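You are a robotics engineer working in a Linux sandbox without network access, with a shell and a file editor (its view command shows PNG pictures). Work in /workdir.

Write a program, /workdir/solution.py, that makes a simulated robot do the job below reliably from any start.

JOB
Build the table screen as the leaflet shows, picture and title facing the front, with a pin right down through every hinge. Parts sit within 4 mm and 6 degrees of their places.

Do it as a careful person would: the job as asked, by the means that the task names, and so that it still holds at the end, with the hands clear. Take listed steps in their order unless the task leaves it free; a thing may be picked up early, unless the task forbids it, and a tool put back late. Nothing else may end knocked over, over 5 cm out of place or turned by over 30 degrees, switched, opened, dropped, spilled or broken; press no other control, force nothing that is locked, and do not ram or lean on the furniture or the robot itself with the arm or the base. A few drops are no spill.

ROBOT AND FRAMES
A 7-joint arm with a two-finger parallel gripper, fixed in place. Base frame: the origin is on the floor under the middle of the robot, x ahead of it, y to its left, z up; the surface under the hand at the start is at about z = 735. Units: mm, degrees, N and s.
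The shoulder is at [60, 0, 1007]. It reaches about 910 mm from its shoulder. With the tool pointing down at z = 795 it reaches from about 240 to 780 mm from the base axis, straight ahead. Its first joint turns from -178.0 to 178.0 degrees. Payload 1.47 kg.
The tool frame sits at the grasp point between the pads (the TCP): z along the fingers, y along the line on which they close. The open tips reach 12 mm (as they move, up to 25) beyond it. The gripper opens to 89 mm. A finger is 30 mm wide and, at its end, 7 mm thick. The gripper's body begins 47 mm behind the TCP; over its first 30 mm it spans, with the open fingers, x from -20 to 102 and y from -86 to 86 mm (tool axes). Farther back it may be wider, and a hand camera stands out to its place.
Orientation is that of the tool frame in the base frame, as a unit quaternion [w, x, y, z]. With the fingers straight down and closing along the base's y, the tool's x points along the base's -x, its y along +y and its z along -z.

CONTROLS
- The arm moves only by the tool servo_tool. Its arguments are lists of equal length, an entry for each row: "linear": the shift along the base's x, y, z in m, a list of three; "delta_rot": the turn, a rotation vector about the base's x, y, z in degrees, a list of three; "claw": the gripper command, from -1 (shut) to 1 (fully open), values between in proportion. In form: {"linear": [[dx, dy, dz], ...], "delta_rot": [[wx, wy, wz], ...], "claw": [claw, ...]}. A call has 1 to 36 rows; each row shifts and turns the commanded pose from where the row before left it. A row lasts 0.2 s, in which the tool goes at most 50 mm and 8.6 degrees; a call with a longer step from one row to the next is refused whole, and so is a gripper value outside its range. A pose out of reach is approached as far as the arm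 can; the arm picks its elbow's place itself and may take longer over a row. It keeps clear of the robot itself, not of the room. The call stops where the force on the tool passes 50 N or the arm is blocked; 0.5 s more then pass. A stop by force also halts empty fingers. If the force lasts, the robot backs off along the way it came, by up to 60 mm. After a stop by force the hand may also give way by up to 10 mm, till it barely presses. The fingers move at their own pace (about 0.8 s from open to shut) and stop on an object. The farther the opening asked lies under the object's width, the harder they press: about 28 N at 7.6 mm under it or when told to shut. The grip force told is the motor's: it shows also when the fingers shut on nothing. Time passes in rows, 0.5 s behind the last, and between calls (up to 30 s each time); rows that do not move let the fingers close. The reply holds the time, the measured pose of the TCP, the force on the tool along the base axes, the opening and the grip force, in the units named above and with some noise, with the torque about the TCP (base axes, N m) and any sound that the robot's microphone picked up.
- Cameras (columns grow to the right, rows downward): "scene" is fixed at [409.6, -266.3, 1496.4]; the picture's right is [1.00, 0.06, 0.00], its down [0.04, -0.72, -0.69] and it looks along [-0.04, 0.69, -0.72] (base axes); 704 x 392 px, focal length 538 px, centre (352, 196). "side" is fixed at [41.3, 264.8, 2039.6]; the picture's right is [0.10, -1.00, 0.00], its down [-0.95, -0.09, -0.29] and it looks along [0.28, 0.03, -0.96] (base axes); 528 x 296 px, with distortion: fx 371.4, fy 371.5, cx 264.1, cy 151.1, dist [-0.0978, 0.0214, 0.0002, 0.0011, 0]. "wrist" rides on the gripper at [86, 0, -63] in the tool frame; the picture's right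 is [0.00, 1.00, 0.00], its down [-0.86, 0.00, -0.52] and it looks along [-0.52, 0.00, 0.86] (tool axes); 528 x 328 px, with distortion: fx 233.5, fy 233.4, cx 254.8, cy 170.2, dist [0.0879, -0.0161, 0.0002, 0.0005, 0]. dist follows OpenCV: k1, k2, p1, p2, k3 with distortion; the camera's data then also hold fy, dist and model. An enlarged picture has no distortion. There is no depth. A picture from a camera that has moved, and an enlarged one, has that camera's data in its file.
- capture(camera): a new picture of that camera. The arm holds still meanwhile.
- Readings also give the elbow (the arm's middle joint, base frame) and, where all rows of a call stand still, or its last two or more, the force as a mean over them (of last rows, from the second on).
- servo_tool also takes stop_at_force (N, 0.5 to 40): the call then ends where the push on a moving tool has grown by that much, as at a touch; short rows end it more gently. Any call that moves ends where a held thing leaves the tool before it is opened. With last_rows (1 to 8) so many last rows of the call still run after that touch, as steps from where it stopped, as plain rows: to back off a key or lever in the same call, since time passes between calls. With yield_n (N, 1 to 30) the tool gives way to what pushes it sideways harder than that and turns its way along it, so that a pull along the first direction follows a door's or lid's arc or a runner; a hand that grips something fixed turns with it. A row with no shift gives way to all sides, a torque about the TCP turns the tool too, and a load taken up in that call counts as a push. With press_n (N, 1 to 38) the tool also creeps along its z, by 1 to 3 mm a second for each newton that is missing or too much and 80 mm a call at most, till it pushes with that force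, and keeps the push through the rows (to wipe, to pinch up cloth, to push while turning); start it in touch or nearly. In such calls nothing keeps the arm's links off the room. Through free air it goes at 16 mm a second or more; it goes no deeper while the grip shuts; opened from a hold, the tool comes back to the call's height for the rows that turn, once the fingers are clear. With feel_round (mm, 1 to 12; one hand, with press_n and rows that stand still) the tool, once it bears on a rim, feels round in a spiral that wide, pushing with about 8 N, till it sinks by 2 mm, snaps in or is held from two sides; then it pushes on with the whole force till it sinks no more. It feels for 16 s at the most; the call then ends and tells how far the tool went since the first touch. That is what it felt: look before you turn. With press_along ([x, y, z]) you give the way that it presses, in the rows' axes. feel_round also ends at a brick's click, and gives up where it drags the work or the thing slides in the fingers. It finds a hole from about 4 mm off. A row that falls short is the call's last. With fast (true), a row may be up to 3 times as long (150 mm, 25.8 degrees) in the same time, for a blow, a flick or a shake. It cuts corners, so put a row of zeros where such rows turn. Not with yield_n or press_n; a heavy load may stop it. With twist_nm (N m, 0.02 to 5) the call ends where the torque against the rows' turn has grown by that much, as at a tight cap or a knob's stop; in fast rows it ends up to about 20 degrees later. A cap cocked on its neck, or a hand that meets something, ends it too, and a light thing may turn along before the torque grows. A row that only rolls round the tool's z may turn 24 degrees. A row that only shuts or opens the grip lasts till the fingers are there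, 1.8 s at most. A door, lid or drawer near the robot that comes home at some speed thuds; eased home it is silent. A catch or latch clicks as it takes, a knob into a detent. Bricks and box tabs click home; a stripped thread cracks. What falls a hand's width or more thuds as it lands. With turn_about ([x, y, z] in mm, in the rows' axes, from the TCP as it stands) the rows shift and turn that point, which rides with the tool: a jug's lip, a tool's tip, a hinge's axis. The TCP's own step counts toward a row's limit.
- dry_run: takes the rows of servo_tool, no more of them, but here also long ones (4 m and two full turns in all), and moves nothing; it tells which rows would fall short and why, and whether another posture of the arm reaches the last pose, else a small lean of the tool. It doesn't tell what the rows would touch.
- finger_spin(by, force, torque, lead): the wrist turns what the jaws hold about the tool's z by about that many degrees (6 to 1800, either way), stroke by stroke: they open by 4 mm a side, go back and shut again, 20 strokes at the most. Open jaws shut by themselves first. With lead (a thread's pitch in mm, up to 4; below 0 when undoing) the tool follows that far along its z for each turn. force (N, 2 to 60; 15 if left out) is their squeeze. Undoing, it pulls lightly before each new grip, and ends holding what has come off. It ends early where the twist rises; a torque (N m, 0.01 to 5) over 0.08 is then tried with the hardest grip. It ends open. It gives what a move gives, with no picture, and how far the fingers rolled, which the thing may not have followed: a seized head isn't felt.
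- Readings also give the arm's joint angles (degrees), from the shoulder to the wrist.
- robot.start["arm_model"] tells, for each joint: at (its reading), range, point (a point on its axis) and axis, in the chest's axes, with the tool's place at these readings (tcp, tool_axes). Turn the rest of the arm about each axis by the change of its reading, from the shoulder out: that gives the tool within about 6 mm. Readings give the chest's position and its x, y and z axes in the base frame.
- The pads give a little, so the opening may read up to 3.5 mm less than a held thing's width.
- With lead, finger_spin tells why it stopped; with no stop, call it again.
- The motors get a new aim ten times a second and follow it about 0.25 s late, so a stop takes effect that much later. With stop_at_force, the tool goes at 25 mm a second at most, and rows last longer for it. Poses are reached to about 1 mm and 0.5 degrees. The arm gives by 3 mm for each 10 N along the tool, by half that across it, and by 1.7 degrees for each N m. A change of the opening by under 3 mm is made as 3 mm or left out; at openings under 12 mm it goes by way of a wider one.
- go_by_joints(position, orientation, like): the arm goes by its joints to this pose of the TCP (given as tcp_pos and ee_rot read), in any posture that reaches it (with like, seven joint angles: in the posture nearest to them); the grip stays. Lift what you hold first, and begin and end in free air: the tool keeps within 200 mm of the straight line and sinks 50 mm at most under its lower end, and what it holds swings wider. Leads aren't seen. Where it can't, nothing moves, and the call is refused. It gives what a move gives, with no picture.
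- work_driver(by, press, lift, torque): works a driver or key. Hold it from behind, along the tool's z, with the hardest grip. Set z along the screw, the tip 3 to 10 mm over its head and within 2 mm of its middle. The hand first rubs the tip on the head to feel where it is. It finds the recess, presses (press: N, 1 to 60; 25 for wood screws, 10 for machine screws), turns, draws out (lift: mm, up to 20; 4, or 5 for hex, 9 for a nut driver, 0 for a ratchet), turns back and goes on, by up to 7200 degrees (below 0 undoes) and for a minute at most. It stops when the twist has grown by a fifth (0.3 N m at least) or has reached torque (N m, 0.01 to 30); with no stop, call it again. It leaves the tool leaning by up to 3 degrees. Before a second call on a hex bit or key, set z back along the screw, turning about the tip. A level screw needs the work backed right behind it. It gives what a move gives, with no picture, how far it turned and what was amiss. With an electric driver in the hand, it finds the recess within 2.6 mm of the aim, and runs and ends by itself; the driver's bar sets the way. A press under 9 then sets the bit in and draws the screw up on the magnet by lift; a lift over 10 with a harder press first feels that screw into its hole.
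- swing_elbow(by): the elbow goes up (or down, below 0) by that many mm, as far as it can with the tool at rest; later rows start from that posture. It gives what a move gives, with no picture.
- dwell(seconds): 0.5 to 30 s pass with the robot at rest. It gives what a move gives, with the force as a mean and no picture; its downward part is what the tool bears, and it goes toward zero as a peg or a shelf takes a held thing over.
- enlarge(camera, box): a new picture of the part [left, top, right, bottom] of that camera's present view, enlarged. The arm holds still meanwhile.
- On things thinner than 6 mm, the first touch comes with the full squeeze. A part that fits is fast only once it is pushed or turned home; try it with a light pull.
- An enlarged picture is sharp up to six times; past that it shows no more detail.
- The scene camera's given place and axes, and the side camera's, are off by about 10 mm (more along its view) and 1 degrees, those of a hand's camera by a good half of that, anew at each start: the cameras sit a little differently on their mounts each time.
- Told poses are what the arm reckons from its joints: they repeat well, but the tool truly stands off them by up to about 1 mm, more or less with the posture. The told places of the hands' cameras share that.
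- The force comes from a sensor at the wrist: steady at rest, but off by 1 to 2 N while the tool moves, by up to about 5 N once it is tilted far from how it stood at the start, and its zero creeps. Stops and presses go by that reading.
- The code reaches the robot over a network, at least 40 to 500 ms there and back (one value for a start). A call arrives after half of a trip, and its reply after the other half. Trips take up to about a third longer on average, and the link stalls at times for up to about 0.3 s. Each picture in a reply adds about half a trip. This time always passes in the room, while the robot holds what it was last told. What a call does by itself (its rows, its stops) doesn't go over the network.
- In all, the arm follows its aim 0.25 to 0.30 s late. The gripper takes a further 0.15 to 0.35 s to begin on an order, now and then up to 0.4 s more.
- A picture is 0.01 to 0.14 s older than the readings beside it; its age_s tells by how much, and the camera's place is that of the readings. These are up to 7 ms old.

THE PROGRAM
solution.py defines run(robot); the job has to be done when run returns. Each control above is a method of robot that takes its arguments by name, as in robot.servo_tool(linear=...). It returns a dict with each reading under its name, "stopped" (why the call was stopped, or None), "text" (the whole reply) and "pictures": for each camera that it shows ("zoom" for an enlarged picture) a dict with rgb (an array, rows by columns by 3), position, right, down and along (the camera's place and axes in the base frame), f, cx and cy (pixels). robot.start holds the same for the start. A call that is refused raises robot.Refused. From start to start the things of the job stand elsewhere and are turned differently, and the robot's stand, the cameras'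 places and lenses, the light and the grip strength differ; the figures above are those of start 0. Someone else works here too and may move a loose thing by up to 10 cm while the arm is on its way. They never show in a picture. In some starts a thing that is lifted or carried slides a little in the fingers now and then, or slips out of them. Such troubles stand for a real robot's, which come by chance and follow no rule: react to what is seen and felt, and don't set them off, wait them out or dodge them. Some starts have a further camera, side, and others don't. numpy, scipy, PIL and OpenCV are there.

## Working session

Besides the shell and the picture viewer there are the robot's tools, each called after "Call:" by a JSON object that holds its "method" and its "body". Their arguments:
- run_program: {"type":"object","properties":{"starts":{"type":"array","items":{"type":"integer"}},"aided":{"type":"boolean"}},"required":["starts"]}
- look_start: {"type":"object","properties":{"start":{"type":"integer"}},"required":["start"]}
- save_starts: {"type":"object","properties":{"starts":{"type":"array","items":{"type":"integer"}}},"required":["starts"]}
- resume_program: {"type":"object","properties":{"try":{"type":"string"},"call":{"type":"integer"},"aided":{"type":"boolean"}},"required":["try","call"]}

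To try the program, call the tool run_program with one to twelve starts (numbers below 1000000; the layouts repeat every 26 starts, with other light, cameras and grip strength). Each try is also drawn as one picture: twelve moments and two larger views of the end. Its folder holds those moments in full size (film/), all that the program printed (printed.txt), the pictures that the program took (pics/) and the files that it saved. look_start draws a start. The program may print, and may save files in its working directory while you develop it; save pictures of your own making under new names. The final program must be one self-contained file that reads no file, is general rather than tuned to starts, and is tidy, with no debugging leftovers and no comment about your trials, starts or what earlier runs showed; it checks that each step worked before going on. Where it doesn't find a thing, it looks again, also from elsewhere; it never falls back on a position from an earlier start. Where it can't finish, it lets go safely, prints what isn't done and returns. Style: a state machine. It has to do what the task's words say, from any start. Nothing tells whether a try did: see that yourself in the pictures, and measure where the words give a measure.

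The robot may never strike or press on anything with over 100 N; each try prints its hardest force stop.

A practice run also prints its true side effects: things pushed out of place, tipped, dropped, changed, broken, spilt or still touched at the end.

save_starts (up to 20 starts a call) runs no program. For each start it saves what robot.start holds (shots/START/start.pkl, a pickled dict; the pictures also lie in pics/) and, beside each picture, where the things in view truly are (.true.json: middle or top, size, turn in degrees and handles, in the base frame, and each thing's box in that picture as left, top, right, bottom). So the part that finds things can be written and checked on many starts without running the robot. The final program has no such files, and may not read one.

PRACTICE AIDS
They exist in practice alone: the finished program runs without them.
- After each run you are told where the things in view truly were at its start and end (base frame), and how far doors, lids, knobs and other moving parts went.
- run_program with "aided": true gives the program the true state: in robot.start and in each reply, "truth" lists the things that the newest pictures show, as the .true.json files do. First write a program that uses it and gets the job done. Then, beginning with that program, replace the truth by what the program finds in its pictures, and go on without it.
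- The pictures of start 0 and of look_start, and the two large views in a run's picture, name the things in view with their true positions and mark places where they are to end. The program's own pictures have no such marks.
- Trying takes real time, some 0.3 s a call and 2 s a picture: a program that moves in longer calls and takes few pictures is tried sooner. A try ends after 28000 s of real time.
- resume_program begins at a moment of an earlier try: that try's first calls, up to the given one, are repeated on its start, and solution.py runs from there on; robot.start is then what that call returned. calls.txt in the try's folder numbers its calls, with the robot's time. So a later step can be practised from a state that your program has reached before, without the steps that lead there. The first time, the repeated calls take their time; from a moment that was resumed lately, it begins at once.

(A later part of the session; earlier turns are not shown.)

Call:
{"method": "run_program", "body": {"starts": [142,143,144,145,146,147,148,149,150,151,152,153]}}

```text
start 142: the program ran to its end; ended at 722 s after 311 calls; force stops 0; side effects: none; picture: runs/043_start142/film.png
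truly, at the start (base frame, mm): purple screen leaf middle [563.0, 130.0, 803.0], turned -45.0 degrees; blue screen leaf middle [210.0, 603.0, 803.0], turned -45.0 degrees; teal screen leaf middle [680.0, 133.0, 803.0], turned -45.0 degrees; green screen leaf middle [334.0, 607.0, 803.0], turned -45.0 degrees; orange screen leaf middle [206.0, 486.0, 803.0], turned -45.0 degrees; red screen leaf middle [677.0, 263.0, 803.0], turned -45.0 degrees; hinge pin middle [268.0, 392.0, 797.0], turned -45.0 degrees; hinge pin middle [295.0, 366.0, 797.0], turned -45.0 degrees; hinge pin middle [322.0, 339.0, 797.0], turned -45.0 degrees; hinge pin middle [349.0, 312.0, 797.0], turned -45.0 degrees; hinge pin middle [375.0, 285.0, 797.0], turned -45.0 degrees; title plate middle [461.0, 211.0, 759.0], turned -45.0 degrees; screen board middle [450.0, 377.0, 782.0], turned -45.0 degrees; slate plinth middle [489.0, 416.0, 762.0], turned -45.0 degrees
truly, at the end (base frame, mm): purple screen leaf middle [410.0, 510.0, 821.0], turned -70.0 degrees; blue screen leaf middle [444.0, 478.0, 821.0], turned -19.0 degrees; teal screen leaf middle [480.0, 442.0, 821.0], turned -70.0 degrees; green screen leaf middle [516.0, 406.0, 821.0], turned -20.0 degrees; orange screen leaf middle [552.0, 370.0, 821.0], turned -70.0 degrees; red screen leaf middle [584.0, 336.0, 821.0], turned -20.0 degrees; hinge pin middle [418.0, 487.0, 845.0], turned -43.0 degrees; hinge pin middle [562.0, 344.0, 845.0], turned -44.0 degrees; hinge pin middle [490.0, 415.0, 845.0], turned -44.0 degrees; hinge pin middle [543.0, 397.0, 845.0], turned -45.0 degrees; hinge pin middle [470.0, 469.0, 845.0], turned -44.0 degrees; title plate middle [466.0, 392.0, 777.0], turned -45.0 degrees; slate plinth middle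 [489.0, 416.0, 762.0], turned -45.0 degrees; screen board middle [450.0, 377.0, 782.0], turned -45.0 degrees; screen leaflet middle [637.0, 626.0, 868.0], turned -39.0 degrees; yellow duster middle [891.0, 335.0, 751.0], its own corners [[929.0, 336.0, 736.0], [923.0, 408.0, 744.0], [906.0, 375.0, 762.0], [895.0, 215.0, 736.0]], 30% lying open
The screen is built.

start 143: the program ran to its end; ended at 748 s after 319 calls; force stops 0; side effects: none; picture: runs/043_start143/film.png
truly, at the start (base frame, mm): purple screen leaf middle [493.0, 130.0, 803.0], turned -45.0 degrees; blue screen leaf middle [139.0, 603.0, 803.0], turned -45.0 degrees; teal screen leaf middle [610.0, 133.0, 803.0], turned -45.0 degrees; green screen leaf middle [263.0, 607.0, 803.0], turned -45.0 degrees; orange screen leaf middle [136.0, 486.0, 803.0], turned -45.0 degrees; red screen leaf middle [606.0, 263.0, 803.0], turned -45.0 degrees; hinge pin middle [197.0, 392.0, 797.0], turned -45.0 degrees; hinge pin middle [224.0, 366.0, 797.0], turned -45.0 degrees; hinge pin middle [251.0, 339.0, 797.0], turned -45.0 degrees; hinge pin middle [278.0, 312.0, 797.0], turned -45.0 degrees; hinge pin middle [305.0, 285.0, 797.0], turned -45.0 degrees; title plate middle [390.0, 211.0, 759.0], turned -45.0 degrees; screen board middle [380.0, 377.0, 782.0], turned -45.0 degrees; slate plinth middle [419.0, 416.0, 762.0], turned -45.0 degrees
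truly, at the end (base frame, mm): purple screen leaf middle [339.0, 510.0, 821.0], turned -70.0 degrees; blue screen leaf middle [374.0, 478.0, 821.0], turned -19.0 degrees; teal screen leaf middle [409.0, 442.0, 821.0], turned -70.0 degrees; green screen leaf middle [445.0, 407.0, 821.0], turned -19.0 degrees; orange screen leaf middle [481.0, 371.0, 821.0], turned -70.0 degrees; red screen leaf middle [513.0, 336.0, 821.0], turned -20.0 degrees; hinge pin middle [419.0, 416.0, 845.0], turned -45.0 degrees; hinge pin middle [491.0, 344.0, 845.0], turned -45.0 degrees; hinge pin middle [472.0, 397.0, 845.0], turned -45.0 degrees; hinge pin middle [400.0, 469.0, 845.0], turned -45.0 degrees; hinge pin middle [348.0, 487.0, 845.0], turned -45.0 degrees; title plate middle [395.0, 393.0, 777.0], turned -45.0 degrees; slate plinth middle [419.0, 416.0, 762.0], turned -45.0 degrees; screen board middle [380.0, 377.0, 782.0], turned -45.0 degrees; screen leaflet middle [573.0, 628.0, 868.0], turned -51.0 degrees; yellow duster middle [821.0, 335.0, 751.0], its own corners [[859.0, 336.0, 736.0], [852.0, 408.0, 744.0], [835.0, 375.0, 762.0], [825.0, 215.0, 736.0]], 30% lying open
The screen is built.

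start 144: the program ran to its end; ended at 827 s after 327 calls; force stops 0; side effects: none; picture: runs/043_start144/film.png
truly, at the start (base frame, mm): purple screen leaf middle [634.0, 59.0, 803.0], turned -45.0 degrees; blue screen leaf middle [281.0, 532.0, 803.0], turned -45.0 degrees; teal screen leaf middle [751.0, 62.0, 803.0], turned -45.0 degrees; green screen leaf middle [404.0, 536.0, 803.0], turned -45.0 degrees; orange screen leaf middle [277.0, 416.0, 803.0], turned -45.0 degrees; red screen leaf middle [748.0, 193.0, 803.0], turned -45.0 degrees; hinge pin middle [339.0, 322.0, 797.0], turned -45.0 degrees; hinge pin middle [366.0, 295.0, 797.0], turned -45.0 degrees; hinge pin middle [392.0, 268.0, 797.0], turned -45.0 degrees; hinge pin middle [419.0, 241.0, 797.0], turned -45.0 degrees; hinge pin middle [446.0, 214.0, 797.0], turned -45.0 degrees; title plate middle [532.0, 140.0, 759.0], turned -45.0 degrees; screen board middle [521.0, 306.0, 782.0], turned -45.0 degrees; slate plinth middle [560.0, 345.0, 762.0], turned -45.0 degrees
truly, at the end (base frame, mm): purple screen leaf middle [480.0, 439.0, 821.0], turned -69.0 degrees; blue screen leaf middle [515.0, 407.0, 821.0], turned -20.0 degrees; teal screen leaf middle [551.0, 372.0, 821.0], turned -70.0 degrees; green screen leaf middle [587.0, 336.0, 821.0], turned -20.0 degrees; orange screen leaf middle [623.0, 300.0, 821.0], turned -70.0 degrees; red screen leaf middle [654.0, 265.0, 821.0], turned -21.0 degrees; hinge pin middle [489.0, 417.0, 845.0], turned -44.0 degrees; hinge pin middle [614.0, 327.0, 845.0], turned -44.0 degrees; hinge pin middle [633.0, 274.0, 845.0], turned -45.0 degrees; hinge pin middle [561.0, 345.0, 845.0], turned -44.0 degrees;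 hinge pin middle [541.0, 398.0, 845.0], turned -44.0 degrees; title plate middle [537.0, 321.0, 777.0], turned -45.0 degrees; slate plinth middle [560.0, 345.0, 762.0], turned -45.0 degrees; screen board middle [521.0, 306.0, 782.0], turned -45.0 degrees; screen leaflet middle [649.0, 579.0, 868.0], turned -48.0 degrees
The screen is built.

start 145: the program ran to its end; ended at 803 s after 318 calls; force stops 0; side effects: none; picture: runs/043_start145/film.png
truly, at the start (base frame, mm): purple screen leaf middle [599.0, 165.0, 803.0], turned -45.0 degrees; blue screen leaf middle [245.0, 639.0, 803.0], turned -45.0 degrees; teal screen leaf middle [716.0, 168.0, 803.0], turned -45.0 degrees; green screen leaf middle [369.0, 642.0, 803.0], turned -45.0 degrees; orange screen leaf middle [242.0, 522.0, 803.0], turned -45.0 degrees; red screen leaf middle [712.0, 299.0, 803.0], turned -45.0 degrees; hinge pin middle [303.0, 428.0, 797.0], turned -45.0 degrees; hinge pin middle [330.0, 401.0, 797.0], turned -45.0 degrees; hinge pin middle [357.0, 374.0, 797.0], turned -45.0 degrees; hinge pin middle [384.0, 347.0, 797.0], turned -45.0 degrees; hinge pin middle [411.0, 320.0, 797.0], turned -45.0 degrees; title plate middle [496.0, 246.0, 759.0], turned -45.0 degrees; screen board middle [486.0, 412.0, 782.0], turned -45.0 degrees
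truly, at the end (base frame, mm): purple screen leaf middle [445.0, 545.0, 821.0], turned -70.0 degrees; blue screen leaf middle [480.0, 513.0, 821.0], turned -19.0 degrees; teal screen leaf middle [516.0, 478.0, 821.0], turned -70.0 degrees; green screen leaf middle [552.0, 442.0, 821.0], turned -20.0 degrees; orange screen leaf middle [587.0, 406.0, 821.0], turned -70.0 degrees; red screen leaf middle [619.0, 371.0, 821.0], turned -20.0 degrees; hinge pin middle [453.0, 523.0, 845.0], turned -45.0 degrees; hinge pin middle [506.0, 504.0, 845.0], turned -55.0 degrees; hinge pin middle [597.0, 379.0, 845.0], turned -46.0 degrees; hinge pin middle [578.0, 432.0, 845.0], turned -56.0 degrees; hinge pin middle [526.0, 451.0, 845.0], turned -45.0 degrees; title plate middle [501.0, 428.0, 777.0], turned -45.0 degrees; slate plinth middle [525.0, 451.0, 762.0], turned -45.0 degrees; screen board middle [486.0, 412.0, 782.0], turned -45.0 degrees; screen leaflet middle [707.0, 639.0, 868.0], turned -42.0 degrees
The screen is built.

start 146: the program ran to its end; ended at 778 s after 355 calls; force stops 0; side effects: none; picture: runs/043_start146/film.png
truly, at the start (base frame, mm): purple screen leaf middle [669.0, 94.0, 803.0], turned -45.0 degrees; blue screen leaf middle [316.0, 568.0, 803.0], turned -45.0 degrees; teal screen leaf middle [786.0, 98.0, 803.0], turned -45.0 degrees; green screen leaf middle [440.0, 571.0, 803.0], turned -45.0 degrees; orange screen leaf middle [313.0, 451.0, 803.0], turned -45.0 degrees; red screen leaf middle [783.0, 228.0, 803.0], turned -45.0 degrees; hinge pin middle [374.0, 357.0, 797.0], turned -45.0 degrees; hinge pin middle [401.0, 330.0, 797.0], turned -45.0 degrees; hinge pin middle [428.0, 303.0, 797.0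], turned -45.0 degrees; hinge pin middle [455.0, 276.0, 797.0], turned -45.0 degrees; hinge pin middle [482.0, 250.0, 797.0], turned -45.0 degrees; title plate middle [567.0, 175.0, 759.0], turned -45.0 degrees; screen board middle [556.0, 342.0, 782.0], turned -45.0 degrees
truly, at the end (base frame, mm): purple screen leaf middle [516.0, 474.0, 821.0], turned -69.0 degrees; blue screen leaf middle [550.0, 443.0, 821.0], turned -20.0 degrees; teal screen leaf middle [586.0, 407.0, 821.0], turned -69.0 degrees; green screen leaf middle [622.0, 371.0, 821.0], turned -19.0 degrees; orange screen leaf middle [658.0, 335.0, 821.0], turned -70.0 degrees; red screen leaf middle [689.0, 301.0, 821.0], turned -20.0 degrees; hinge pin middle [524.0, 452.0, 845.0], turned -45.0 degrees; hinge pin middle [649.0, 362.0, 845.0], turned -45.0 degrees; hinge pin middle [596.0, 381.0, 845.0], turned -44.0 degrees; hinge pin middle [667.0, 309.0, 845.0], turned -45.0 degrees; hinge pin middle [576.0, 433.0, 845.0], turned -44.0 degrees; title plate middle [572.0, 357.0, 777.0], turned -45.0 degrees; slate plinth middle [595.0, 380.0, 762.0], turned -45.0 degrees; screen board middle [557.0, 342.0, 782.0], turned -45.0 degrees; screen leaflet middle [774.0, 550.0, 868.0], turned -44.0 degrees
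The screen is built.

start 147: the program ran to its end; ended at 752 s after 315 calls; force stops 0; side effects: none; picture: runs/043_start147/film.png
truly, at the start (base frame, mm): purple screen leaf middle [599.0, 165.0, 803.0], turned -45.0 degrees; blue screen leaf middle [245.0, 639.0, 803.0], turned -45.0 degrees; teal screen leaf middle [716.0, 168.0, 803.0], turned -45.0 degrees; green screen leaf middle [369.0, 642.0, 803.0], turned -45.0 degrees; orange screen leaf middle [242.0, 522.0, 803.0], turned -45.0 degrees; red screen leaf middle [712.0, 299.0, 803.0], turned -45.0 degrees; hinge pin middle [303.0, 428.0, 797.0], turned -45.0 degrees; hinge pin middle [330.0, 401.0, 797.0], turned -45.0 degrees; hinge pin middle [357.0, 374.0, 797.0], turned -45.0 degrees; hinge pin middle [384.0, 347.0, 797.0], turned -45.0 degrees; hinge pin middle [411.0, 320.0, 797.0], turned -45.0 degrees; title plate middle [496.0, 246.0, 759.0], turned -45.0 degrees; screen board middle [486.0, 412.0, 782.0], turned -45.0 degrees
truly, at the end (base frame, mm): purple screen leaf middle [445.0, 545.0, 821.0], turned -69.0 degrees; blue screen leaf middle [480.0, 513.0, 821.0], turned -20.0 degrees; teal screen leaf middle [515.0, 478.0, 821.0], turned -70.0 degrees; green screen leaf middle [551.0, 442.0, 821.0], turned -20.0 degrees; orange screen leaf middle [587.0, 405.0, 821.0], turned -70.0 degrees; red screen leaf middle [619.0, 371.0, 821.0], turned -20.0 degrees; hinge pin middle [525.0, 451.0, 845.0], turned -45.0 degrees; hinge pin middle [577.0, 432.0, 845.0], turned -44.0 degrees; hinge pin middle [597.0, 379.0, 845.0], turned -45.0 degrees; hinge pin middle [505.0, 504.0, 845.0], turned -43.0 degrees; hinge pin middle [453.0, 522.0, 845.0], turned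 -45.0 degrees; title plate middle [501.0, 428.0, 777.0], turned -45.0 degrees; slate plinth middle [525.0, 451.0, 762.0], turned -45.0 degrees; screen board middle [486.0, 412.0, 782.0], turned -45.0 degrees; screen leaflet middle [677.0, 660.0, 868.0], turned -36.0 degrees
The screen is built.

start 148: the program ran to its end; ended at 671 s after 308 calls; force stops 0; side effects: none; picture: runs/043_start148/film.png
truly, at the start (base frame, mm): purple screen leaf middle [634.0, -12.0, 803.0], turned -45.0 degrees; blue screen leaf middle [281.0, 462.0, 803.0], turned -45.0 degrees; teal screen leaf middle [751.0, -8.0, 803.0], turned -45.0 degrees; green screen leaf middle [404.0, 465.0, 803.0], turned -45.0 degrees; orange screen leaf middle [277.0, 345.0, 803.0], turned -45.0 degrees; red screen leaf middle [748.0, 122.0, 803.0], turned -45.0 degrees; hinge pin middle [339.0, 251.0, 797.0], turned -45.0 degrees; hinge pin middle [366.0, 224.0, 797.0], turned -45.0 degrees; hinge pin middle [392.0, 197.0, 797.0], turned -45.0 degrees; hinge pin middle [419.0, 170.0, 797.0], turned -45.0 degrees; hinge pin middle [446.0, 144.0, 797.0], turned -45.0 degrees; title plate middle [532.0, 69.0, 759.0], turned -45.0 degrees; slate plinth middle [560.0, 274.0, 762.0], turned -45.0 degrees; screen board middle [521.0, 235.0, 782.0], turned -45.0 degrees; screen leaflet middle [693.0, 489.0, 868.0], turned -43.0 degrees
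truly, at the end (base frame, mm): purple screen leaf middle [480.0, 369.0, 821.0], turned -69.0 degrees; blue screen leaf middle [515.0, 337.0, 821.0], turned -20.0 degrees; teal screen leaf middle [551.0, 301.0, 821.0], turned -70.0 degrees; green screen leaf middle [587.0, 265.0, 821.0], turned -20.0 degrees; orange screen leaf middle [622.0, 229.0, 821.0], turned -71.0 degrees; red screen leaf middle [654.0, 195.0, 821.0], turned -20.0 degrees; hinge pin middle [489.0, 346.0, 845.0], turned -45.0 degrees; hinge pin middle [632.0, 203.0, 845.0], turned -45.0 degrees; hinge pin middle [542.0, 327.0, 845.0], turned -44.0 degrees; hinge pin middle [613.0, 256.0, 845.0], turned -45.0 degrees; hinge pin middle [561.0, 274.0, 845.0], turned -45.0 degrees; title plate middle [537.0, 251.0, 777.0], turned -45.0 degrees; slate plinth middle [560.0, 274.0, 762.0], turned -45.0 degrees; screen board middle [521.0, 235.0, 782.0], turned -45.0 degrees; screen leaflet middle [693.0, 489.0, 868.0], turned -43.0 degrees; yellow duster middle [962.0, 194.0, 751.0], its own corners [[1000.0, 195.0, 736.0], [994.0, 267.0, 744.0], [977.0, 234.0, 762.0], [966.0, 73.0, 736.0]], 30% lying open
The screen is built.

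start 149: the program ran to its end; ended at 728 s after 312 calls; force stops 0; side effects: none; picture: runs/043_start149/film.png
truly, at the start (base frame, mm): purple screen leaf middle [599.0, 94.0, 803.0], turned -45.0 degrees; blue screen leaf middle [245.0, 568.0, 803.0], turned -45.0 degrees; teal screen leaf middle [716.0, 98.0, 803.0], turned -45.0 degrees; green screen leaf middle [369.0, 571.0, 803.0], turned -45.0 degrees; orange screen leaf middle [242.0, 451.0, 803.0], turned -45.0 degrees; red screen leaf middle [712.0, 228.0, 803.0], turned -45.0 degrees; hinge pin middle [303.0, 357.0, 797.0], turned -45.0 degrees; hinge pin middle [330.0, 330.0, 797.0], turned -45.0 degrees; hinge pin middle [357.0, 303.0, 797.0], turned -45.0 degrees; hinge pin middle [384.0, 276.0, 797.0], turned -45.0 degrees; hinge pin middle [411.0, 250.0, 797.0], turned -45.0 degrees; title plate middle [496.0, 175.0, 759.0], turned -45.0 degrees; screen board middle [486.0, 342.0, 782.0], turned -45.0 degrees; slate plinth middle [525.0, 380.0, 762.0], turned -45.0 degrees; screen leaflet middle [650.0, 601.0, 868.0], turned -52.0 degrees
truly, at the end (base frame, mm): purple screen leaf middle [445.0, 475.0, 821.0], turned -69.0 degrees; blue screen leaf middle [480.0, 443.0, 821.0], turned -20.0 degrees; teal screen leaf middle [515.0, 407.0, 821.0], turned -70.0 degrees; green screen leaf middle [552.0, 371.0, 821.0], turned -20.0 degrees; orange screen leaf middle [587.0, 335.0, 821.0], turned -70.0 degrees; red screen leaf middle [619.0, 300.0, 821.0], turned -20.0 degrees; hinge pin middle [506.0, 434.0, 845.0], turned -45.0 degrees; hinge pin middle [597.0, 309.0, 845.0], turned -45.0 degrees; hinge pin middle [526.0, 381.0, 845.0], turned -45.0 degrees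; hinge pin middle [578.0, 361.0, 845.0], turned -46.0 degrees; hinge pin middle [454.0, 452.0, 845.0], turned -44.0 degrees; title plate middle [502.0, 357.0, 777.0], turned -45.0 degrees; slate plinth middle [525.0, 380.0, 762.0], turned -45.0 degrees; screen board middle [486.0, 342.0, 782.0], turned -45.0 degrees; screen leaflet middle [650.0, 601.0, 868.0], turned -52.0 degrees
The screen is built.

start 150: the program ran to its end; ended at 707 s after 318 calls; force stops 0; side effects: none; picture: runs/043_start150/film.png
truly, at the start (base frame, mm): purple screen leaf middle [528.0, 94.0, 803.0], turned -45.0 degrees; blue screen leaf middle [175.0, 568.0, 803.0], turned -45.0 degrees; teal screen leaf middle [645.0, 98.0, 803.0], turned -45.0 degrees; green screen leaf middle [298.0, 571.0, 803.0], turned -45.0 degrees; orange screen leaf middle [171.0, 451.0, 803.0], turned -45.0 degrees; red screen leaf middle [642.0, 228.0, 803.0], turned -45.0 degrees; hinge pin middle [233.0, 357.0, 797.0], turned -45.0 degrees; hinge pin middle [260.0, 330.0, 797.0], turned -45.0 degrees; hinge pin middle [286.0, 303.0, 797.0], turned -45.0 degrees; hinge pin middle [313.0, 276.0, 797.0], turned -45.0 degrees; hinge pin middle [340.0, 250.0, 797.0], turned -45.0 degrees; title plate middle [426.0, 175.0, 759.0], turned -45.0 degrees
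truly, at the end (base frame, mm): purple screen leaf middle [375.0, 474.0, 821.0], turned -70.0 degrees; blue screen leaf middle [409.0, 442.0, 821.0], turned -20.0 degrees; teal screen leaf middle [445.0, 407.0, 821.0], turned -70.0 degrees; green screen leaf middle [481.0, 371.0, 821.0], turned -20.0 degrees; orange screen leaf middle [516.0, 335.0, 821.0], turned -70.0 degrees; red screen leaf middle [548.0, 301.0, 821.0], turned -20.0 degrees; hinge pin middle [435.0, 433.0, 845.0], turned -44.0 degrees; hinge pin middle [507.0, 362.0, 845.0], turned -43.0 degrees; hinge pin middle [526.0, 309.0, 845.0], turned -46.0 degrees; hinge pin middle [455.0, 380.0, 845.0], turned -45.0 degrees; hinge pin middle [383.0, 452.0, 845.0], turned -45.0 degrees; title plate middle [430.0, 357.0, 777.0], turned -45.0 degrees; slate plinth middle [454.0, 380.0, 762.0], turned -45.0 degrees; screen board middle [415.0, 342.0, 782.0], turned -45.0 degrees; screen leaflet middle [613.0, 589.0, 868.0], turned -42.0 degrees; yellow duster middle [856.0, 300.0, 751.0], its own corners [[894.0, 301.0, 736.0], [888.0, 373.0, 744.0], [871.0, 340.0, 762.0], [860.0, 180.0, 736.0]], 30% lying open
The screen is built.

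start 151: the program ran to its end; ended at 659 s after 314 calls; force stops 0; side effects: none; picture: runs/043_start151/film.png
truly, at the start (base frame, mm): purple screen leaf middle [599.0, 24.0, 803.0], turned -45.0 degrees; blue screen leaf middle [245.0, 497.0, 803.0], turned -45.0 degrees; teal screen leaf middle [716.0, 27.0, 803.0], turned -45.0 degrees; green screen leaf middle [369.0, 501.0, 803.0], turned -45.0 degrees; orange screen leaf middle [242.0, 380.0, 803.0], turned -45.0 degrees; red screen leaf middle [712.0, 157.0, 803.0], turned -45.0 degrees; hinge pin middle [303.0, 286.0, 797.0], turned -45.0 degrees; hinge pin middle [330.0, 260.0, 797.0], turned -45.0 degrees; hinge pin middle [357.0, 233.0, 797.0], turned -45.0 degrees; hinge pin middle [384.0, 206.0, 797.0], turned -45.0 degrees; hinge pin middle [411.0, 179.0, 797.0], turned -45.0 degrees; title plate middle [496.0, 105.0, 759.0], turned -45.0 degrees; screen board middle [486.0, 271.0, 782.0], turned -45.0 degrees; slate plinth middle [525.0, 310.0, 762.0], turned -45.0 degrees
truly, at the end (base frame, mm): purple screen leaf middle [445.0, 404.0, 821.0], turned -69.0 degrees; blue screen leaf middle [480.0, 372.0, 821.0], turned -20.0 degrees; teal screen leaf middle [515.0, 336.0, 821.0], turned -69.0 degrees; green screen leaf middle [552.0, 300.0, 821.0], turned -21.0 degrees; orange screen leaf middle [587.0, 264.0, 821.0], turned -69.0 degrees; red screen leaf middle [619.0, 230.0, 821.0], turned -20.0 degrees; hinge pin middle [454.0, 382.0, 845.0], turned -45.0 degrees; hinge pin middle [526.0, 310.0, 845.0], turned -46.0 degrees; hinge pin middle [578.0, 290.0, 845.0], turned -45.0 degrees; hinge pin middle [506.0, 362.0, 845.0], turned -44.0 degrees;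 hinge pin middle [597.0, 238.0, 845.0], turned -45.0 degrees; title plate middle [501.0, 286.0, 777.0], turned -45.0 degrees; slate plinth middle [525.0, 310.0, 762.0], turned -45.0 degrees; screen board middle [486.0, 271.0, 782.0], turned -45.0 degrees; screen leaflet middle [683.0, 492.0, 868.0], turned -43.0 degrees; yellow duster middle [927.0, 229.0, 751.0], its own corners [[965.0, 230.0, 736.0], [958.0, 302.0, 744.0], [941.0, 269.0, 762.0], [931.0, 109.0, 736.0]], 30% lying open
The screen is built.

start 152: the program ran to its end; ended at 731 s after 309 calls; force stops 0; side effects: none; picture: runs/043_start152/film.png
truly, at the start (base frame, mm): purple screen leaf middle [563.0, 130.0, 803.0], turned -45.0 degrees; blue screen leaf middle [210.0, 603.0, 803.0], turned -45.0 degrees; teal screen leaf middle [680.0, 133.0, 803.0], turned -45.0 degrees; green screen leaf middle [334.0, 607.0, 803.0], turned -45.0 degrees; orange screen leaf middle [206.0, 486.0, 803.0], turned -45.0 degrees; red screen leaf middle [677.0, 263.0, 803.0], turned -45.0 degrees; hinge pin middle [268.0, 392.0, 797.0], turned -45.0 degrees; hinge pin middle [295.0, 366.0, 797.0], turned -45.0 degrees; hinge pin middle [322.0, 339.0, 797.0], turned -45.0 degrees; hinge pin middle [349.0, 312.0, 797.0], turned -45.0 degrees; hinge pin middle [375.0, 285.0, 797.0], turned -45.0 degrees; title plate middle [461.0, 211.0, 759.0], turned -45.0 degrees; screen board middle [450.0, 377.0, 782.0], turned -45.0 degrees; slate plinth middle [489.0, 416.0, 762.0], turned -45.0 degrees
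truly, at the end (base frame, mm): purple screen leaf middle [410.0, 510.0, 821.0], turned -70.0 degrees; blue screen leaf middle [444.0, 478.0, 821.0], turned -19.0 degrees; teal screen leaf middle [480.0, 443.0, 821.0], turned -70.0 degrees; green screen leaf middle [516.0, 407.0, 821.0], turned -20.0 degrees; orange screen leaf middle [552.0, 371.0, 821.0], turned -70.0 degrees; red screen leaf middle [584.0, 336.0, 821.0], turned -21.0 degrees; hinge pin middle [418.0, 487.0, 845.0], turned -44.0 degrees; hinge pin middle [562.0, 344.0, 845.0], turned -45.0 degrees; hinge pin middle [542.0, 397.0, 845.0], turned -45.0 degrees; hinge pin middle [470.0, 469.0, 845.0], turned -45.0 degrees; hinge pin middle [490.0, 416.0, 845.0], turned -45.0 degrees; title plate middle [466.0, 393.0, 777.0], turned -45.0 degrees; slate plinth middle [489.0, 416.0, 762.0], turned -45.0 degrees; screen leaflet middle [638.0, 580.0, 868.0], turned -44.0 degrees; screen board middle [450.0, 377.0, 782.0], turned -45.0 degrees
The screen is built.

start 153: the program ran to its end; ended at 656 s after 312 calls; force stops 0; side effects: none; picture: runs/043_start153/film.png
truly, at the start (base frame, mm): purple screen leaf middle [563.0, 130.0, 803.0], turned -45.0 degrees; blue screen leaf middle [210.0, 603.0, 803.0], turned -45.0 degrees; teal screen leaf middle [680.0, 133.0, 803.0], turned -45.0 degrees; green screen leaf middle [334.0, 607.0, 803.0], turned -45.0 degrees; orange screen leaf middle [206.0, 486.0, 803.0], turned -45.0 degrees; red screen leaf middle [677.0, 263.0, 803.0], turned -45.0 degrees; hinge pin middle [268.0, 392.0, 797.0], turned -45.0 degrees; hinge pin middle [295.0, 366.0, 797.0], turned -45.0 degrees; hinge pin middle [322.0, 339.0, 797.0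], turned -45.0 degrees; hinge pin middle [349.0, 312.0, 797.0], turned -45.0 degrees; hinge pin middle [375.0, 285.0, 797.0], turned -45.0 degrees; title plate middle [461.0, 211.0, 759.0], turned -45.0 degrees
truly, at the end (base frame, mm): purple screen leaf middle [410.0, 510.0, 821.0], turned -69.0 degrees; blue screen leaf middle [444.0, 478.0, 821.0], turned -20.0 degrees; teal screen leaf middle [480.0, 443.0, 821.0], turned -70.0 degrees; green screen leaf middle [516.0, 407.0, 821.0], turned -19.0 degrees; orange screen leaf middle [552.0, 371.0, 821.0], turned -70.0 degrees; red screen leaf middle [584.0, 336.0, 821.0], turned -20.0 degrees; hinge pin middle [418.0, 488.0, 845.0], turned -45.0 degrees; hinge pin middle [562.0, 344.0, 845.0], turned -45.0 degrees; hinge pin middle [489.0, 417.0, 845.0], turned -43.0 degrees; hinge pin middle [543.0, 398.0, 845.0], turned -44.0 degrees; hinge pin middle [470.0, 469.0, 845.0], turned -58.0 degrees; title plate middle [466.0, 393.0, 777.0], turned -45.0 degrees; slate plinth middle [489.0, 416.0, 762.0], turned -45.0 degrees; screen board middle [450.0, 377.0, 782.0], turned -45.0 degrees; screen leaflet middle [663.0, 606.0, 868.0], turned -54.0 degrees; yellow duster middle [891.0, 335.0, 751.0], its own corners [[929.0, 336.0, 736.0], [923.0, 408.0, 744.0], [906.0, 375.0, 762.0], [895.0, 215.0, 736.0]], 30% lying open
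The screen is built.
```

View /workdir/runs/043_start146/film.png

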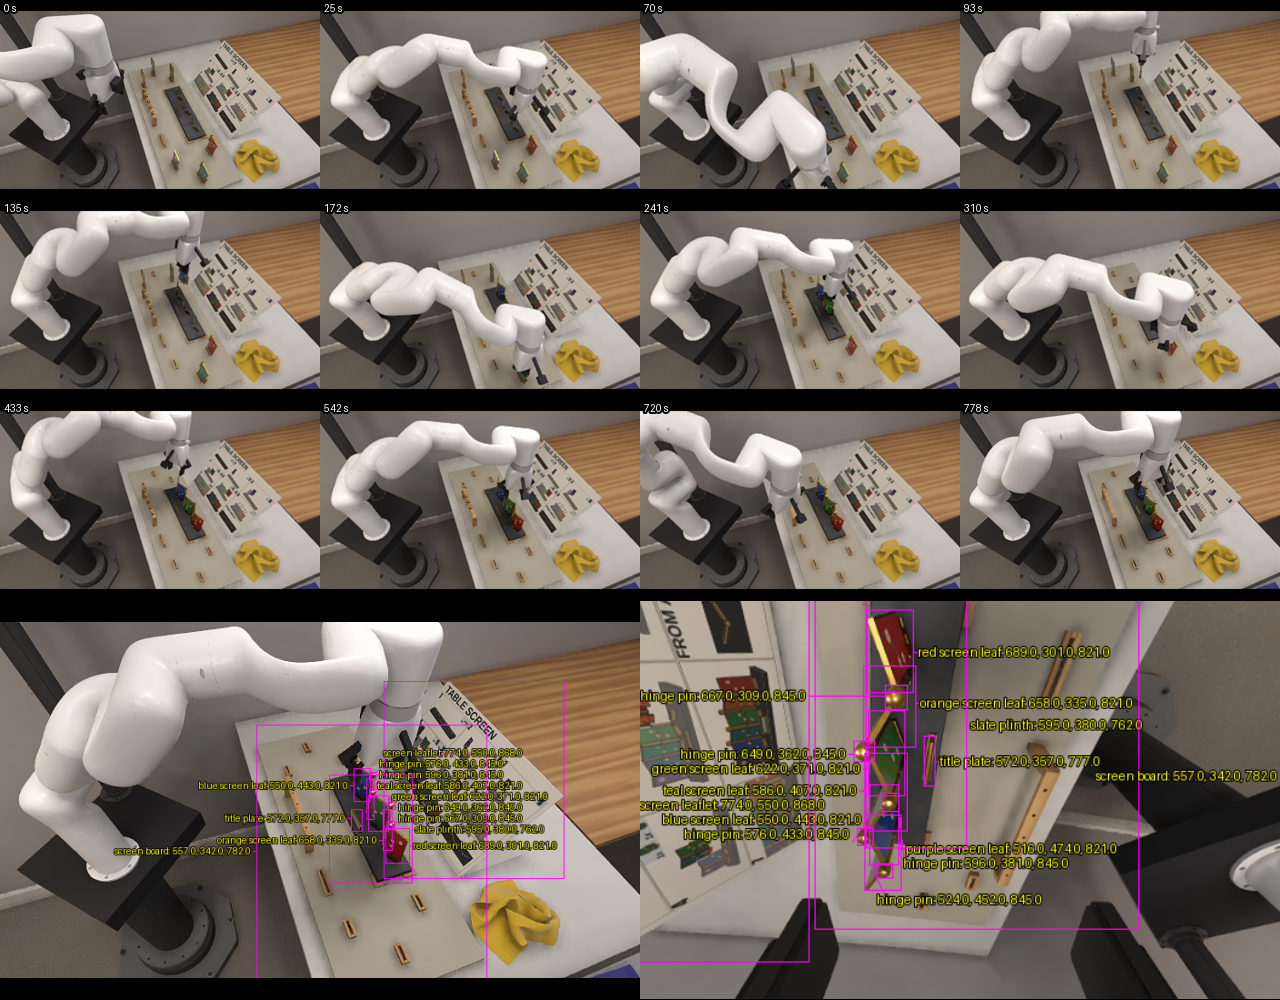

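```bash
cd /workdir && for d in runs/043_start*; do echo "== $d: $(cat $d/printed.txt | tr '\n' '|')"; awk '{print $0}' $d/calls.txt | grep -o -E "servo_tool|capture|enlarge|dry_run|go_by_joints|dwell|swing_elbow" | sort | uniq -c | tr '\n' ' '; echo; done; head -20 runs/043_start144/calls.txt
```

```text
== runs/043_start142: The screen is built.|
     69 enlarge       2 go_by_joints     240 servo_tool 
== runs/043_start143: The screen is built.|
     71 enlarge       3 go_by_joints     245 servo_tool 
== runs/043_start144: The screen is built.|
     72 enlarge       2 go_by_joints     253 servo_tool 
== runs/043_start145: The screen is built.|
     70 enlarge       2 go_by_joints     246 servo_tool 
== runs/043_start146: The screen is built.|
     79 enlarge       6 go_by_joints     270 servo_tool 
== runs/043_start147: The screen is built.|
     70 enlarge       2 go_by_joints     243 servo_tool 
== runs/043_start148: The screen is built.|
     69 enlarge     239 servo_tool 
== runs/043_start149: The screen is built.|
     69 enlarge       2 go_by_joints     241 servo_tool 
== runs/043_start150: The screen is built.|
     70 enlarge       3 go_by_joints     245 servo_tool 
== runs/043_start151: The screen is built.|
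     69 enlarge       3 go_by_joints     242 servo_tool 
== runs/043_start152: The screen is built.|
     68 enlarge       2 go_by_joints     239 servo_tool 
== runs/043_start153: The screen is built.|
     69 enlarge       3 go_by_joints     240 servo_tool 
1 2.0 s servo_tool
2 4.6 s go_by_joints
3 8.4 s servo_tool
4 8.9 s enlarge
5 12.3 s servo_tool
6 12.8 s enlarge
7 15.7 s servo_tool
8 16.1 s enlarge
9 19.3 s servo_tool
10 19.8 s enlarge
11 24.5 s servo_tool
12 24.9 s enlarge
13 27.9 s servo_tool
14 28.4 s enlarge
15 33.1 s servo_tool
16 33.6 s enlarge
17 36.8 s servo_tool
18 37.2 s enlarge
19 40.1 s servo_tool
20 40.6 s enlarge
```

```bash
cd /workdir && sed -n 1,420p solution.py
```

```text
"""Builds the table screen: six leaves into the plinth, five hinge pins, the title plate.

Lengths are in mm and angles in degrees.  Every part has a frame with x along its width,
y toward its back and z up.  The hand camera is calibrated on the plinth, and all places
come from fitting the parts' shapes to its pictures.
"""
from dataclasses import dataclass

import cv2
import numpy as np
from scipy.optimize import least_squares
from scipy.spatial.transform import Rotation

EX, EY, EZ = np.eye(3)


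# ---------------------------------------------------------------- geometry

def turn(vector):
    return Rotation.from_rotvec(np.asarray(vector, float), degrees=True).as_matrix()


def turn_vector(matrix):
    return Rotation.from_matrix(matrix).as_rotvec(degrees=True)


def unit(v):
    return v / np.maximum(np.linalg.norm(v, axis=-1, keepdims=True), 1e-9)


def heading(v):
    return float(np.degrees(np.arctan2(v[1], v[0])))


def toward(angle):
    return turn(angle * EZ) @ EX


def wrap(angle):
    return (angle + 180) % 360 - 180


def grid(*axes):
    return np.stack(np.meshgrid(*axes, indexing="ij"), -1).reshape(-1, len(axes)).astype(float)


def span(reach, step):
    return np.arange(-round(reach / step), round(reach / step) + 1) * float(step)


def block(step, *ranges):
    """Points that fill a box, about `step` apart."""
    return grid(*(np.linspace(low, high, max(2, round((high - low) / step) + 1)) for low, high in ranges))


def attitudes_of(yaws, *tips):
    """Every way to tip a thing by one of these rotation vectors and then to turn it about the upright."""
    return np.array([turn(yaw * EZ) @ turn(tip) for tip in tips for yaw in yaws])


class Pose:
    """A rigid placement.  Calling it maps points out of its own frame."""

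    def __init__(self, p=(0, 0, 0), R=np.eye(3)):
        self.p, self.R = np.array(p, float), np.array(R, float)

    def __call__(self, points):
        return np.asarray(points, float) @ self.R.T + self.p

    def __matmul__(self, other):
        return Pose(self(other.p), self.R @ other.R)

    def inverse(self):
        return Pose(-self.R.T @ self.p, self.R.T)

    def shifted(self, by):
        return Pose(self.p + by, self.R)

    def nudged(self, step, pivot=np.zeros(3)):
        """Shifted by step[:3] and turned by step[3:] about pivot, all in its own frame."""
        R = turn(step[3:])
        return self @ Pose(step[:3] + pivot - R @ pivot, R)

    def turned(self, angle):
        return self @ Pose(R=turn(angle * EZ))

    def upright(self):
        return Pose(self.p, turn(self.yaw * EZ))

    @property
    def yaw(self):
        return heading(self.R[:, 0])

    @property
    def tilt(self):
        return float(np.degrees(np.arccos(np.clip(self.R[2, 2], -1, 1))))


# ---------------------------------------------------------------- the parts

COLOURS = ("purple", "blue", "teal", "green", "orange", "red")   # the leaflet's order, from the left

# Hue of each material as (log R/G, log B/G), with the slate of the plinth as grey.
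HUES = {
    "purple": [(0.25, 0.39), (0.22, 0.18)], "blue": [(-0.15, 0.41), (-0.02, 0.3)],
    "teal": [(-0.45, -0.03), (-0.25, -0.09)], "green": [(-0.42, -0.53), (-0.25, -0.5)],
    "orange": [(0.55, -0.56), (0.62, -0.94)], "red": [(0.75, -0.16), (0.5, -0.15)],
    "brass": [(0.25, -0.86), (0.22, -0.7)], "wood": [(0.24, -0.39), (0.3, -0.45)],
    "grey": [(0.05, -0.11), (0.0, 0.02)],
}
METAL = ("brass", "grey")   # as a signal: how far a hue lies from the second toward the first

# The plinth's frame lies in the plane of the sockets' rims; the other frames are at the
# foot of a leaf or of the title, and under the head of a pin.
BOARD_LEVEL, TABLE_LEVEL = -30.0, -42.0
SOCKET_DEPTH, TITLE_SOCKET_DEPTH = 12.0, 7.0
LEAF_HEIGHT, KNUCKLE_X, KNUCKLE_SPLIT = 112.0, 28.0, 62.0
PIN_SHAFT, PIN_HEAD, PIN_RACK_HEIGHT = 79.0, 13.0, 82.0
SOCKETS = [Pose(((i - 2.5) * 50.75, 12, 0), turn((25 if i % 2 else -25) * EZ)) for i in range(6)]
TITLE_SOCKET = Pose((0, -33, -5))
LEAF_SEATS = [socket.shifted(-SOCKET_DEPTH * EZ) for socket in SOCKETS]
PIN_SEATS = [Pose(seat((-KNUCKLE_X, 0, LEAF_HEIGHT))) for seat in LEAF_SEATS[1:]]
TITLE_SEAT = TITLE_SOCKET.shifted(-TITLE_SOCKET_DEPTH * EZ)
RIMS = [(socket, 17.1, 5.64) for socket in SOCKETS] + [(TITLE_SOCKET, 33.1, 5.1)]


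@dataclass
class Piece:
    """A convex set of points whose outline shows as a fall of `signal`; without one it only hides others."""
    points: np.ndarray
    signal: object
    facing: np.ndarray = None   # given for a flat mark, which shows from that side only


@dataclass
class Probe:
    """Points at which `signal` is high (weight above 0) or low (below 0)."""
    points: np.ndarray
    signal: str
    weight: float
    facing: np.ndarray = None


@dataclass
class Shape:
    pieces: list
    probes: list
    middle: np.ndarray
    radius: float
    material: object = None     # the signal by which it is first spotted
    flat: bool = False          # hard to tell when seen edge on


def rod(x, *profile):
    """A body of revolution about the upright through (x, 0), from (radius, z) pairs."""
    a = np.radians(np.arange(0, 360, 10))
    return np.vstack([np.c_[x + r * np.cos(a), r * np.sin(a), np.full(len(a), z)] for r, z in profile])


def border(half_x, half_y, step):
    """Points round a level rectangle."""
    xs, ys = (np.linspace(-h, h, max(2, int(2 * h / step) + 1)) for h in (half_x, half_y))
    return np.vstack([grid(xs, [-half_y, half_y], [0]), grid([-half_x, half_x], ys, [0])])


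def plinth_shape():
    slab = -13 * EZ
    return Shape(
        [Piece(at(grid([-x, x], [-y, y], [0])), "light", EZ) for at, x, y in RIMS],
        [Probe(border(178, 54, 25) + slab, "light", 1), Probe(border(163, 41, 25) + slab, "light", -1),
         Probe(np.vstack([at(border(x - 1, y - 1, 8)) for at, x, y in RIMS]), "light", 1),
         Probe(np.vstack([at(border(x + 5, y + 5, 10)) for at, x, y in RIMS[:6]]), "light", -1)],
        np.zeros(3), 180)


def leaf_shape(colour, bare=False):
    """A leaf in a holder or socket; a bare one also shows its tab."""
    tab, cover = Piece(grid([-14, 14], [-2.5, 2.5], [0, 13]), METAL), Piece(grid([-21, 21], [-4, 4], [0, 13]), None)
    pieces = [Piece(grid([-22.9, 22.9], [-2.5, 2.5], [13, LEAF_HEIGHT]), METAL), tab if bare else cover]
    ring = np.vstack([grid([-26, 26], [0], np.linspace(20, 105, 6)), grid([-15, 0, 15], [0], [6, 118])])
    probes = [Probe(ring, colour, -1)]
    if bare:
        probes += [Probe(grid([-9, 0, 9], [0], [4, 9]), "brass", 0.15),
                   Probe(grid([-9, 0, 9], [0], [117, 122]), "brass", -0.15)]
    for side in (-1, 1):
        pieces.append(Piece(grid([-21.2, 21.2], [2.5 * side], [15.5, 110]), (colour, "brass"), side * EY))
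        probes.append(Probe(grid([-18, 0, 18], [2.5 * side], np.linspace(20, 105, 6)), colour, 1, side * EY))
    upper, lower = (KNUCKLE_SPLIT + 1, LEAF_HEIGHT), (13, KNUCKLE_SPLIT)
    for x, (low, top), spare, there in ((-KNUCKLE_X, upper, lower, colour != COLOURS[0]),
                                        (KNUCKLE_X, lower, upper, colour != COLOURS[-1])):
        if there:
            pieces += [Piece(rod(x, (3.9, low), (3.9, top)), METAL), Piece(rod(x, (2.1, top - 1.1)), "dark", EZ)]
        probes += [Probe(grid([x * 1.04], [0], np.linspace(low + 6, top - 6, 5)), "brass", 0.2 if there else -0.1),
                   Probe(grid([x * 1.04], [0], np.linspace(spare[0] + 12, spare[1] - 12, 4)), "brass", -0.1)]
    return Shape(pieces, probes, 62 * EZ, 62, colour, flat=True)


def held_leaf_shape(colour):
    """What tells the place of a leaf that is seen edge on from its right: its lower end, bore and upper corner."""
    glint = np.vstack([grid([22], [-2.4, 2.4], [LEAF_HEIGHT + 0.15]), grid([23.1], [-2.4, 2.4], [LEAF_HEIGHT - 0.65])])
    pieces = [Piece(glint, "light", unit(EX + EZ))]
    if colour == COLOURS[-1]:
        pieces += [Piece(grid([20, 22.9], [-2.5, 2.5], [13, 20]), METAL),
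                   Piece(grid([0, 22.9], [-2.6, 2.6], [19, 100]), None)]
    else:
        pieces += [Piece(rod(KNUCKLE_X, (3.9, 13), (3.9, 16)), METAL),
                   Piece(rod(KNUCKLE_X, (4, 18), (4, KNUCKLE_SPLIT)), None),
                   Piece(rod(KNUCKLE_X, (2.1, KNUCKLE_SPLIT - 1.1)), "dark", EZ)]
    return Shape(pieces, [], 62 * EZ, 62)


def pin_shape(bare=False):
    """A pin that hangs by its head; a bare one also shows its shaft."""
    head = Piece(rod(0, (7.4, 0), (7.4, 8), (6.9, 10.6), (5.9, 12.3), (3, PIN_HEAD)), METAL)
    inside = rod(0, (5, 3), (5, 9))[::4]
    if not bare:
        return Shape([head], [Probe(inside, "brass", 1), Probe(rod(0, (14, 6))[::2], "brass", -1)], 6 * EZ, 12, "brass")
    along = np.linspace(-72, -8, 17)
    outside = np.vstack([grid([-13, 13], [0], [0, 6, 12]), grid([0], [0], [19])])
    return Shape(
        [head, Piece(rod(0, (1.6, 0), (1.6, 5 - PIN_SHAFT), (0.5, -PIN_SHAFT)), "line")],
        [Probe(inside, "brass", 0.4), Probe(outside, "brass", -0.4),
         Probe(grid([0], [0], along), "line", 0.7), Probe(grid([-6, 6], [0], along), "line", -0.5),
         Probe(grid([0], [0], along), "brass", -0.5)],
        6 * EZ, 80)


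def title_shape(bare=False):
    """The title plate in its holder or socket, or bare."""
    xs = np.linspace(-24, 24, 7)
    pieces = [Piece(grid([-29.7, 29.7], [-2, 2], [0 if bare else 9, 24.7]), METAL),
              Piece(grid([-28, 28], [-2], [8, 23.4]), METAL[::-1], -EY)]
    if bare:
        ring = np.vstack([grid(xs, [0], [-6, 31]), grid([-36, 36], [0], [4, 12, 20])])
        probes = [Probe(ring, "brass", -0.7), Probe(grid(xs, [2], [3, 9, 15, 21]), "brass", 1, EY),
                  Probe(grid(xs, [-2], [2, 5.5]), "brass", 1, -EY), Probe(grid(xs, [-2], [12, 19]), "brass", -0.7, -EY)]
        return Shape(pieces, probes, 12 * EZ, 34, "brass", flat=True)
    pieces.append(Piece(grid([-31, 31], [-3, 3], [0, 9]), None))
    ring = np.vstack([grid(xs, [0], [33]), grid([-42, 42], [0], [4, 14, 24]), grid(xs, [-13, 13], [0])])
    probes = [Probe(grid(np.linspace(-28, 28, 15), [0], [24.7]), METAL, 0.7),
              Probe(ring, METAL, -0.7), Probe(ring, "wood", -0.7)]
    for side in (-1, 1):
        holder = grid(np.linspace(-34, 34, 11), [7 * side], [3, 7])
        probes += [Probe(holder, "wood", 0.7, side * EY), Probe(holder, METAL, -0.6 * side, side * EY),
                   Probe(grid(xs, [2 * side], [14, 19]), METAL, 0.6 * side, side * EY)]
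    return Shape(pieces, probes, 16 * EZ, 34, METAL, flat=True)


PLINTH = plinth_shape()
SLAB = Shape([], [Probe(border(158, 33, 25), "shade", 1), Probe(grid(span(175, 25), [-62, 62], [0]), "shade", -1),
                  Probe(grid([-188, 188], span(40, 20), [0]), "shade", -0.5)], np.zeros(3), 180)


# ---------------------------------------------------------------- vision

def told_pose(picture):
    axes = np.array([picture["right"], picture["down"], picture["along"]], float).T
    return Pose(picture["position"], Rotation.from_matrix(axes).as_matrix())


def finger_reach(gap):
    """How far the finger tips stand beyond the TCP at this opening."""
    return float(np.interp(gap, (30, 60, 89), (25, 20, 12)))


class Camera:
    """What is known of a camera: its pose on its carrier and the hue that grey has in it."""

    def __init__(self, mount):
        self.mount, self.grey = mount, np.zeros(2)


class View:
    """One picture.  `carrier` is the pose of what the camera is mounted on."""

    def __init__(self, picture, camera, carrier=Pose()):
        self.camera, self.carrier = camera, carrier
        self.f, self.centre = picture["f"], np.array([picture["cx"], picture["cy"]], float)
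        rgb = np.ascontiguousarray(picture["rgb"])
        if picture.get("dist") is not None:
            matrix = np.array([[self.f, 0, self.centre[0]], [0, self.f, self.centre[1]], [0, 0, 1]])
            maps = cv2.initUndistortRectifyMap(matrix, np.array(picture["dist"], float), None, matrix,
                                               rgb.shape[1::-1], cv2.CV_32FC1)
            rgb = cv2.remap(rgb, *maps, cv2.INTER_LINEAR, borderMode=cv2.BORDER_REPLICATE)
        self.rgb = cv2.GaussianBlur(rgb.astype(np.float32), (0, 0), 0.8) + 5
        self.maps = {}
        self.clear = np.zeros(rgb.shape[:2], np.uint8)
        self.clear[2:-2, 2:-2] = 1

    @property
    def pose(self):
        return self.carrier @ self.camera.mount

    def project(self, points, pose=None):
        pose = pose or self.pose
        q = (points - pose.p) @ pose.R
        return q[..., :2] / np.maximum(q[..., 2:], 5) * self.f + self.centre

    def on_level(self, pixels, z):
        """Where the rays through these pixels meet the level z."""
        rays = np.c_[(pixels - self.centre) / self.f, np.ones(len(pixels))] @ self.pose.R.T
        return self.pose.p + rays * ((z - self.pose.p[2]) / np.minimum(rays[:, 2], -0.05))[:, None]

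    def paint(self, image, points, value):
        hull = cv2.convexHull(self.project(points).clip(-3e4, 3e4).round().astype(np.int32))
        cv2.fillConvexPoly(image, hull, value)

    def hide(self, points):
        self.paint(self.clear, points, 0)

    def hide_shape(self, shape, pose):
        for piece in shape.pieces:
            if piece.facing is None:
                self.hide(pose(piece.points))

    def hide_fingers(self, gap):
        for side in (-1, 1):
            for back, outer in ((-0.5, 9), (13, 17), (30, 30)):
                self.hide(self.carrier(grid([-15.5, 15.5], side * (gap / 2 + np.array([0.3, outer])),
                                            [-30, finger_reach(gap) - back])))

    def read(self, image, pixels):
        x = np.clip(pixels[..., 0] + 0.5, 0, image.shape[1] - 1).astype(np.intp)
        y = np.clip(pixels[..., 1] + 0.5, 0, image.shape[0] - 1).astype(np.intp)
        return image[y, x]

    def hue(self):
        return np.log(self.rgb[..., ::2] / self.rgb[..., 1:2]) - self.camera.grey.astype(np.float32)

    def map(self, signal):
        """An image of brightness, of thin lines, of a material's share, or of the hue between two materials."""
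        if signal not in self.maps:
            if signal in ("light", "dark", "shade"):
                light = np.log(0.6 * self.rgb[..., 0] + 0.4 * self.rgb[..., 1])
                below = np.percentile(light, 75) - light
                self.maps.update(light=light, dark=-light, shade=np.clip(below / 0.3 - 1.2, 0, 1))
            elif signal == "line":
                ground = cv2.medianBlur(self.rgb.clip(0, 255).astype(np.uint8), 19).astype(np.float32)
                contrast = abs(np.log(self.rgb / ground)).max(-1)
                self.maps[signal] = cv2.GaussianBlur(np.clip(contrast / 0.2, 0, 1), (0, 0), 1)
            elif signal in HUES:
                hue = self.hue()
                gaps = np.array([np.minimum(*(((hue - np.float32(h)) ** 2).sum(-1) for h in hues))
                                 for hues in HUES.values()])
                shares = np.exp((gaps.min(0) - gaps) / 0.025)
                self.maps.update(zip(HUES, shares / shares.sum(0)))
            else:
                way = np.subtract(HUES[signal[0]][0], HUES[signal[1]][0])
                self.maps[signal] = self.hue() @ np.float32(way / (way @ way))
        return self.maps[signal]


def likeness(shape, views, places, axes):
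    """How well the pictures agree with the shape at each of many poses; about 1 at best."""
    total, weight = np.zeros(len(places)), np.full(len(places), 0.1)
    axes = np.broadcast_to(axes, (len(places), 3, 3))
    for view in views:
        sight = np.einsum("ni,nij->nj", unit(view.pose.p - places - axes @ shape.middle), axes)
        score, shown = 0, 1
        for probe in shape.probes:
            pixels = view.project(places[:, None] + probe.points @ axes.transpose(0, 2, 1))
            clear = view.read(view.clear, pixels)
            count = clear.sum(1, dtype=float)
            mean = (view.read(view.map(probe.signal), pixels) * clear).sum(1) / np.maximum(count, 1)
            score = score + probe.weight * mean * (1 if probe.facing is None else sight @ probe.facing > 0)
            if abs(probe.weight) >= 0.7:
                shown = np.minimum(shown, count / len(probe.points))
        trust = np.clip(2.5 * shown - 1, 0, 1) * (np.clip(4 * abs(sight[:, 1]) - 0.2, 0, 1) if shape.flat else 1)
        total, weight = total + trust * score, weight + trust
    return total / weight


def candidates(shape, views, spots, attitudes, count, apart):
    """The best distinct (likeness, pose) pairs with the shape's middle at one of `spots`."""
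    if not len(spots):
        return []
    scores = np.array([likeness(shape, views, spots - R @ shape.middle, R) for R in attitudes])
    best, found = scores.max(0), []
    while len(found) < count and best.max() > 0.1:
        k = best.argmax()
        R = attitudes[scores[:, k].argmax()]
        found.append((best[k], Pose(spots[k] - R @ shape.middle, R)))
        best[np.linalg.norm(spots - spots[k], axis=1) < apart] = 0
    return found


def settle(shape, views, pose, spread):
    """Climbs to the likest pose nearby.  `spread` is the doubt in the shape's six freedoms."""
    random = np.random.default_rng(0)
    spread = np.array(spread, float) + 1e-3
    mean, cover = np.zeros(6), np.diag(spread ** 2)
    for _ in range(9):
        steps = random.multivariate_normal(mean, cover, 700)
        axes = pose.R @ turn(steps[:, 3:])
        scores = likeness(shape, views, pose(shape.middle + steps[:, :3]) - axes @ shape.middle, axes)
        best = steps[np.argsort(scores - 0.002 * ((steps / spread) ** 2).sum(1))[-50:]]
        mean, cover = best.mean(0), 0.2 * cover + 0.8 * np.cov(best.T)
    pose = pose.nudged(mean, shape.middle)
    return float(likeness(shape, views, pose.p[None], pose.R)[0]), pose


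def outline(piece, pose, view):
    """Points of the piece, in its own frame, along its outline, with the outward normals in the picture."""
    pixels = view.project(pose(piece.points))
    a = cv2.convexHull(pixels.astype(np.float32), returnPoints=False)[:, 0]
    b = np.roll(a, -1)
    sides = pixels[b] - pixels[a]
    ends = np.r_[0, np.cumsum(np.linalg.norm(sides, axis=1))]
    count = int(np.clip(ends[-1] / 4, 24, 120))
    at = np.interp((np.arange(count) + 0.5) / count * ends[-1], ends, np.arange(len(ends)))
    k, share = at.astype(int), at[:, None] % 1
    return piece.points[a[k]] * (1 - share) + piece.points[b[k]] * share, unit(sides[k, ::-1] * (1, -1))


@dataclass
class Edges:
    """Points of a shape with the places and normals of the edges found for them in one view."""
    view: View
    points: np.ndarray
    pixels: np.ndarray
```

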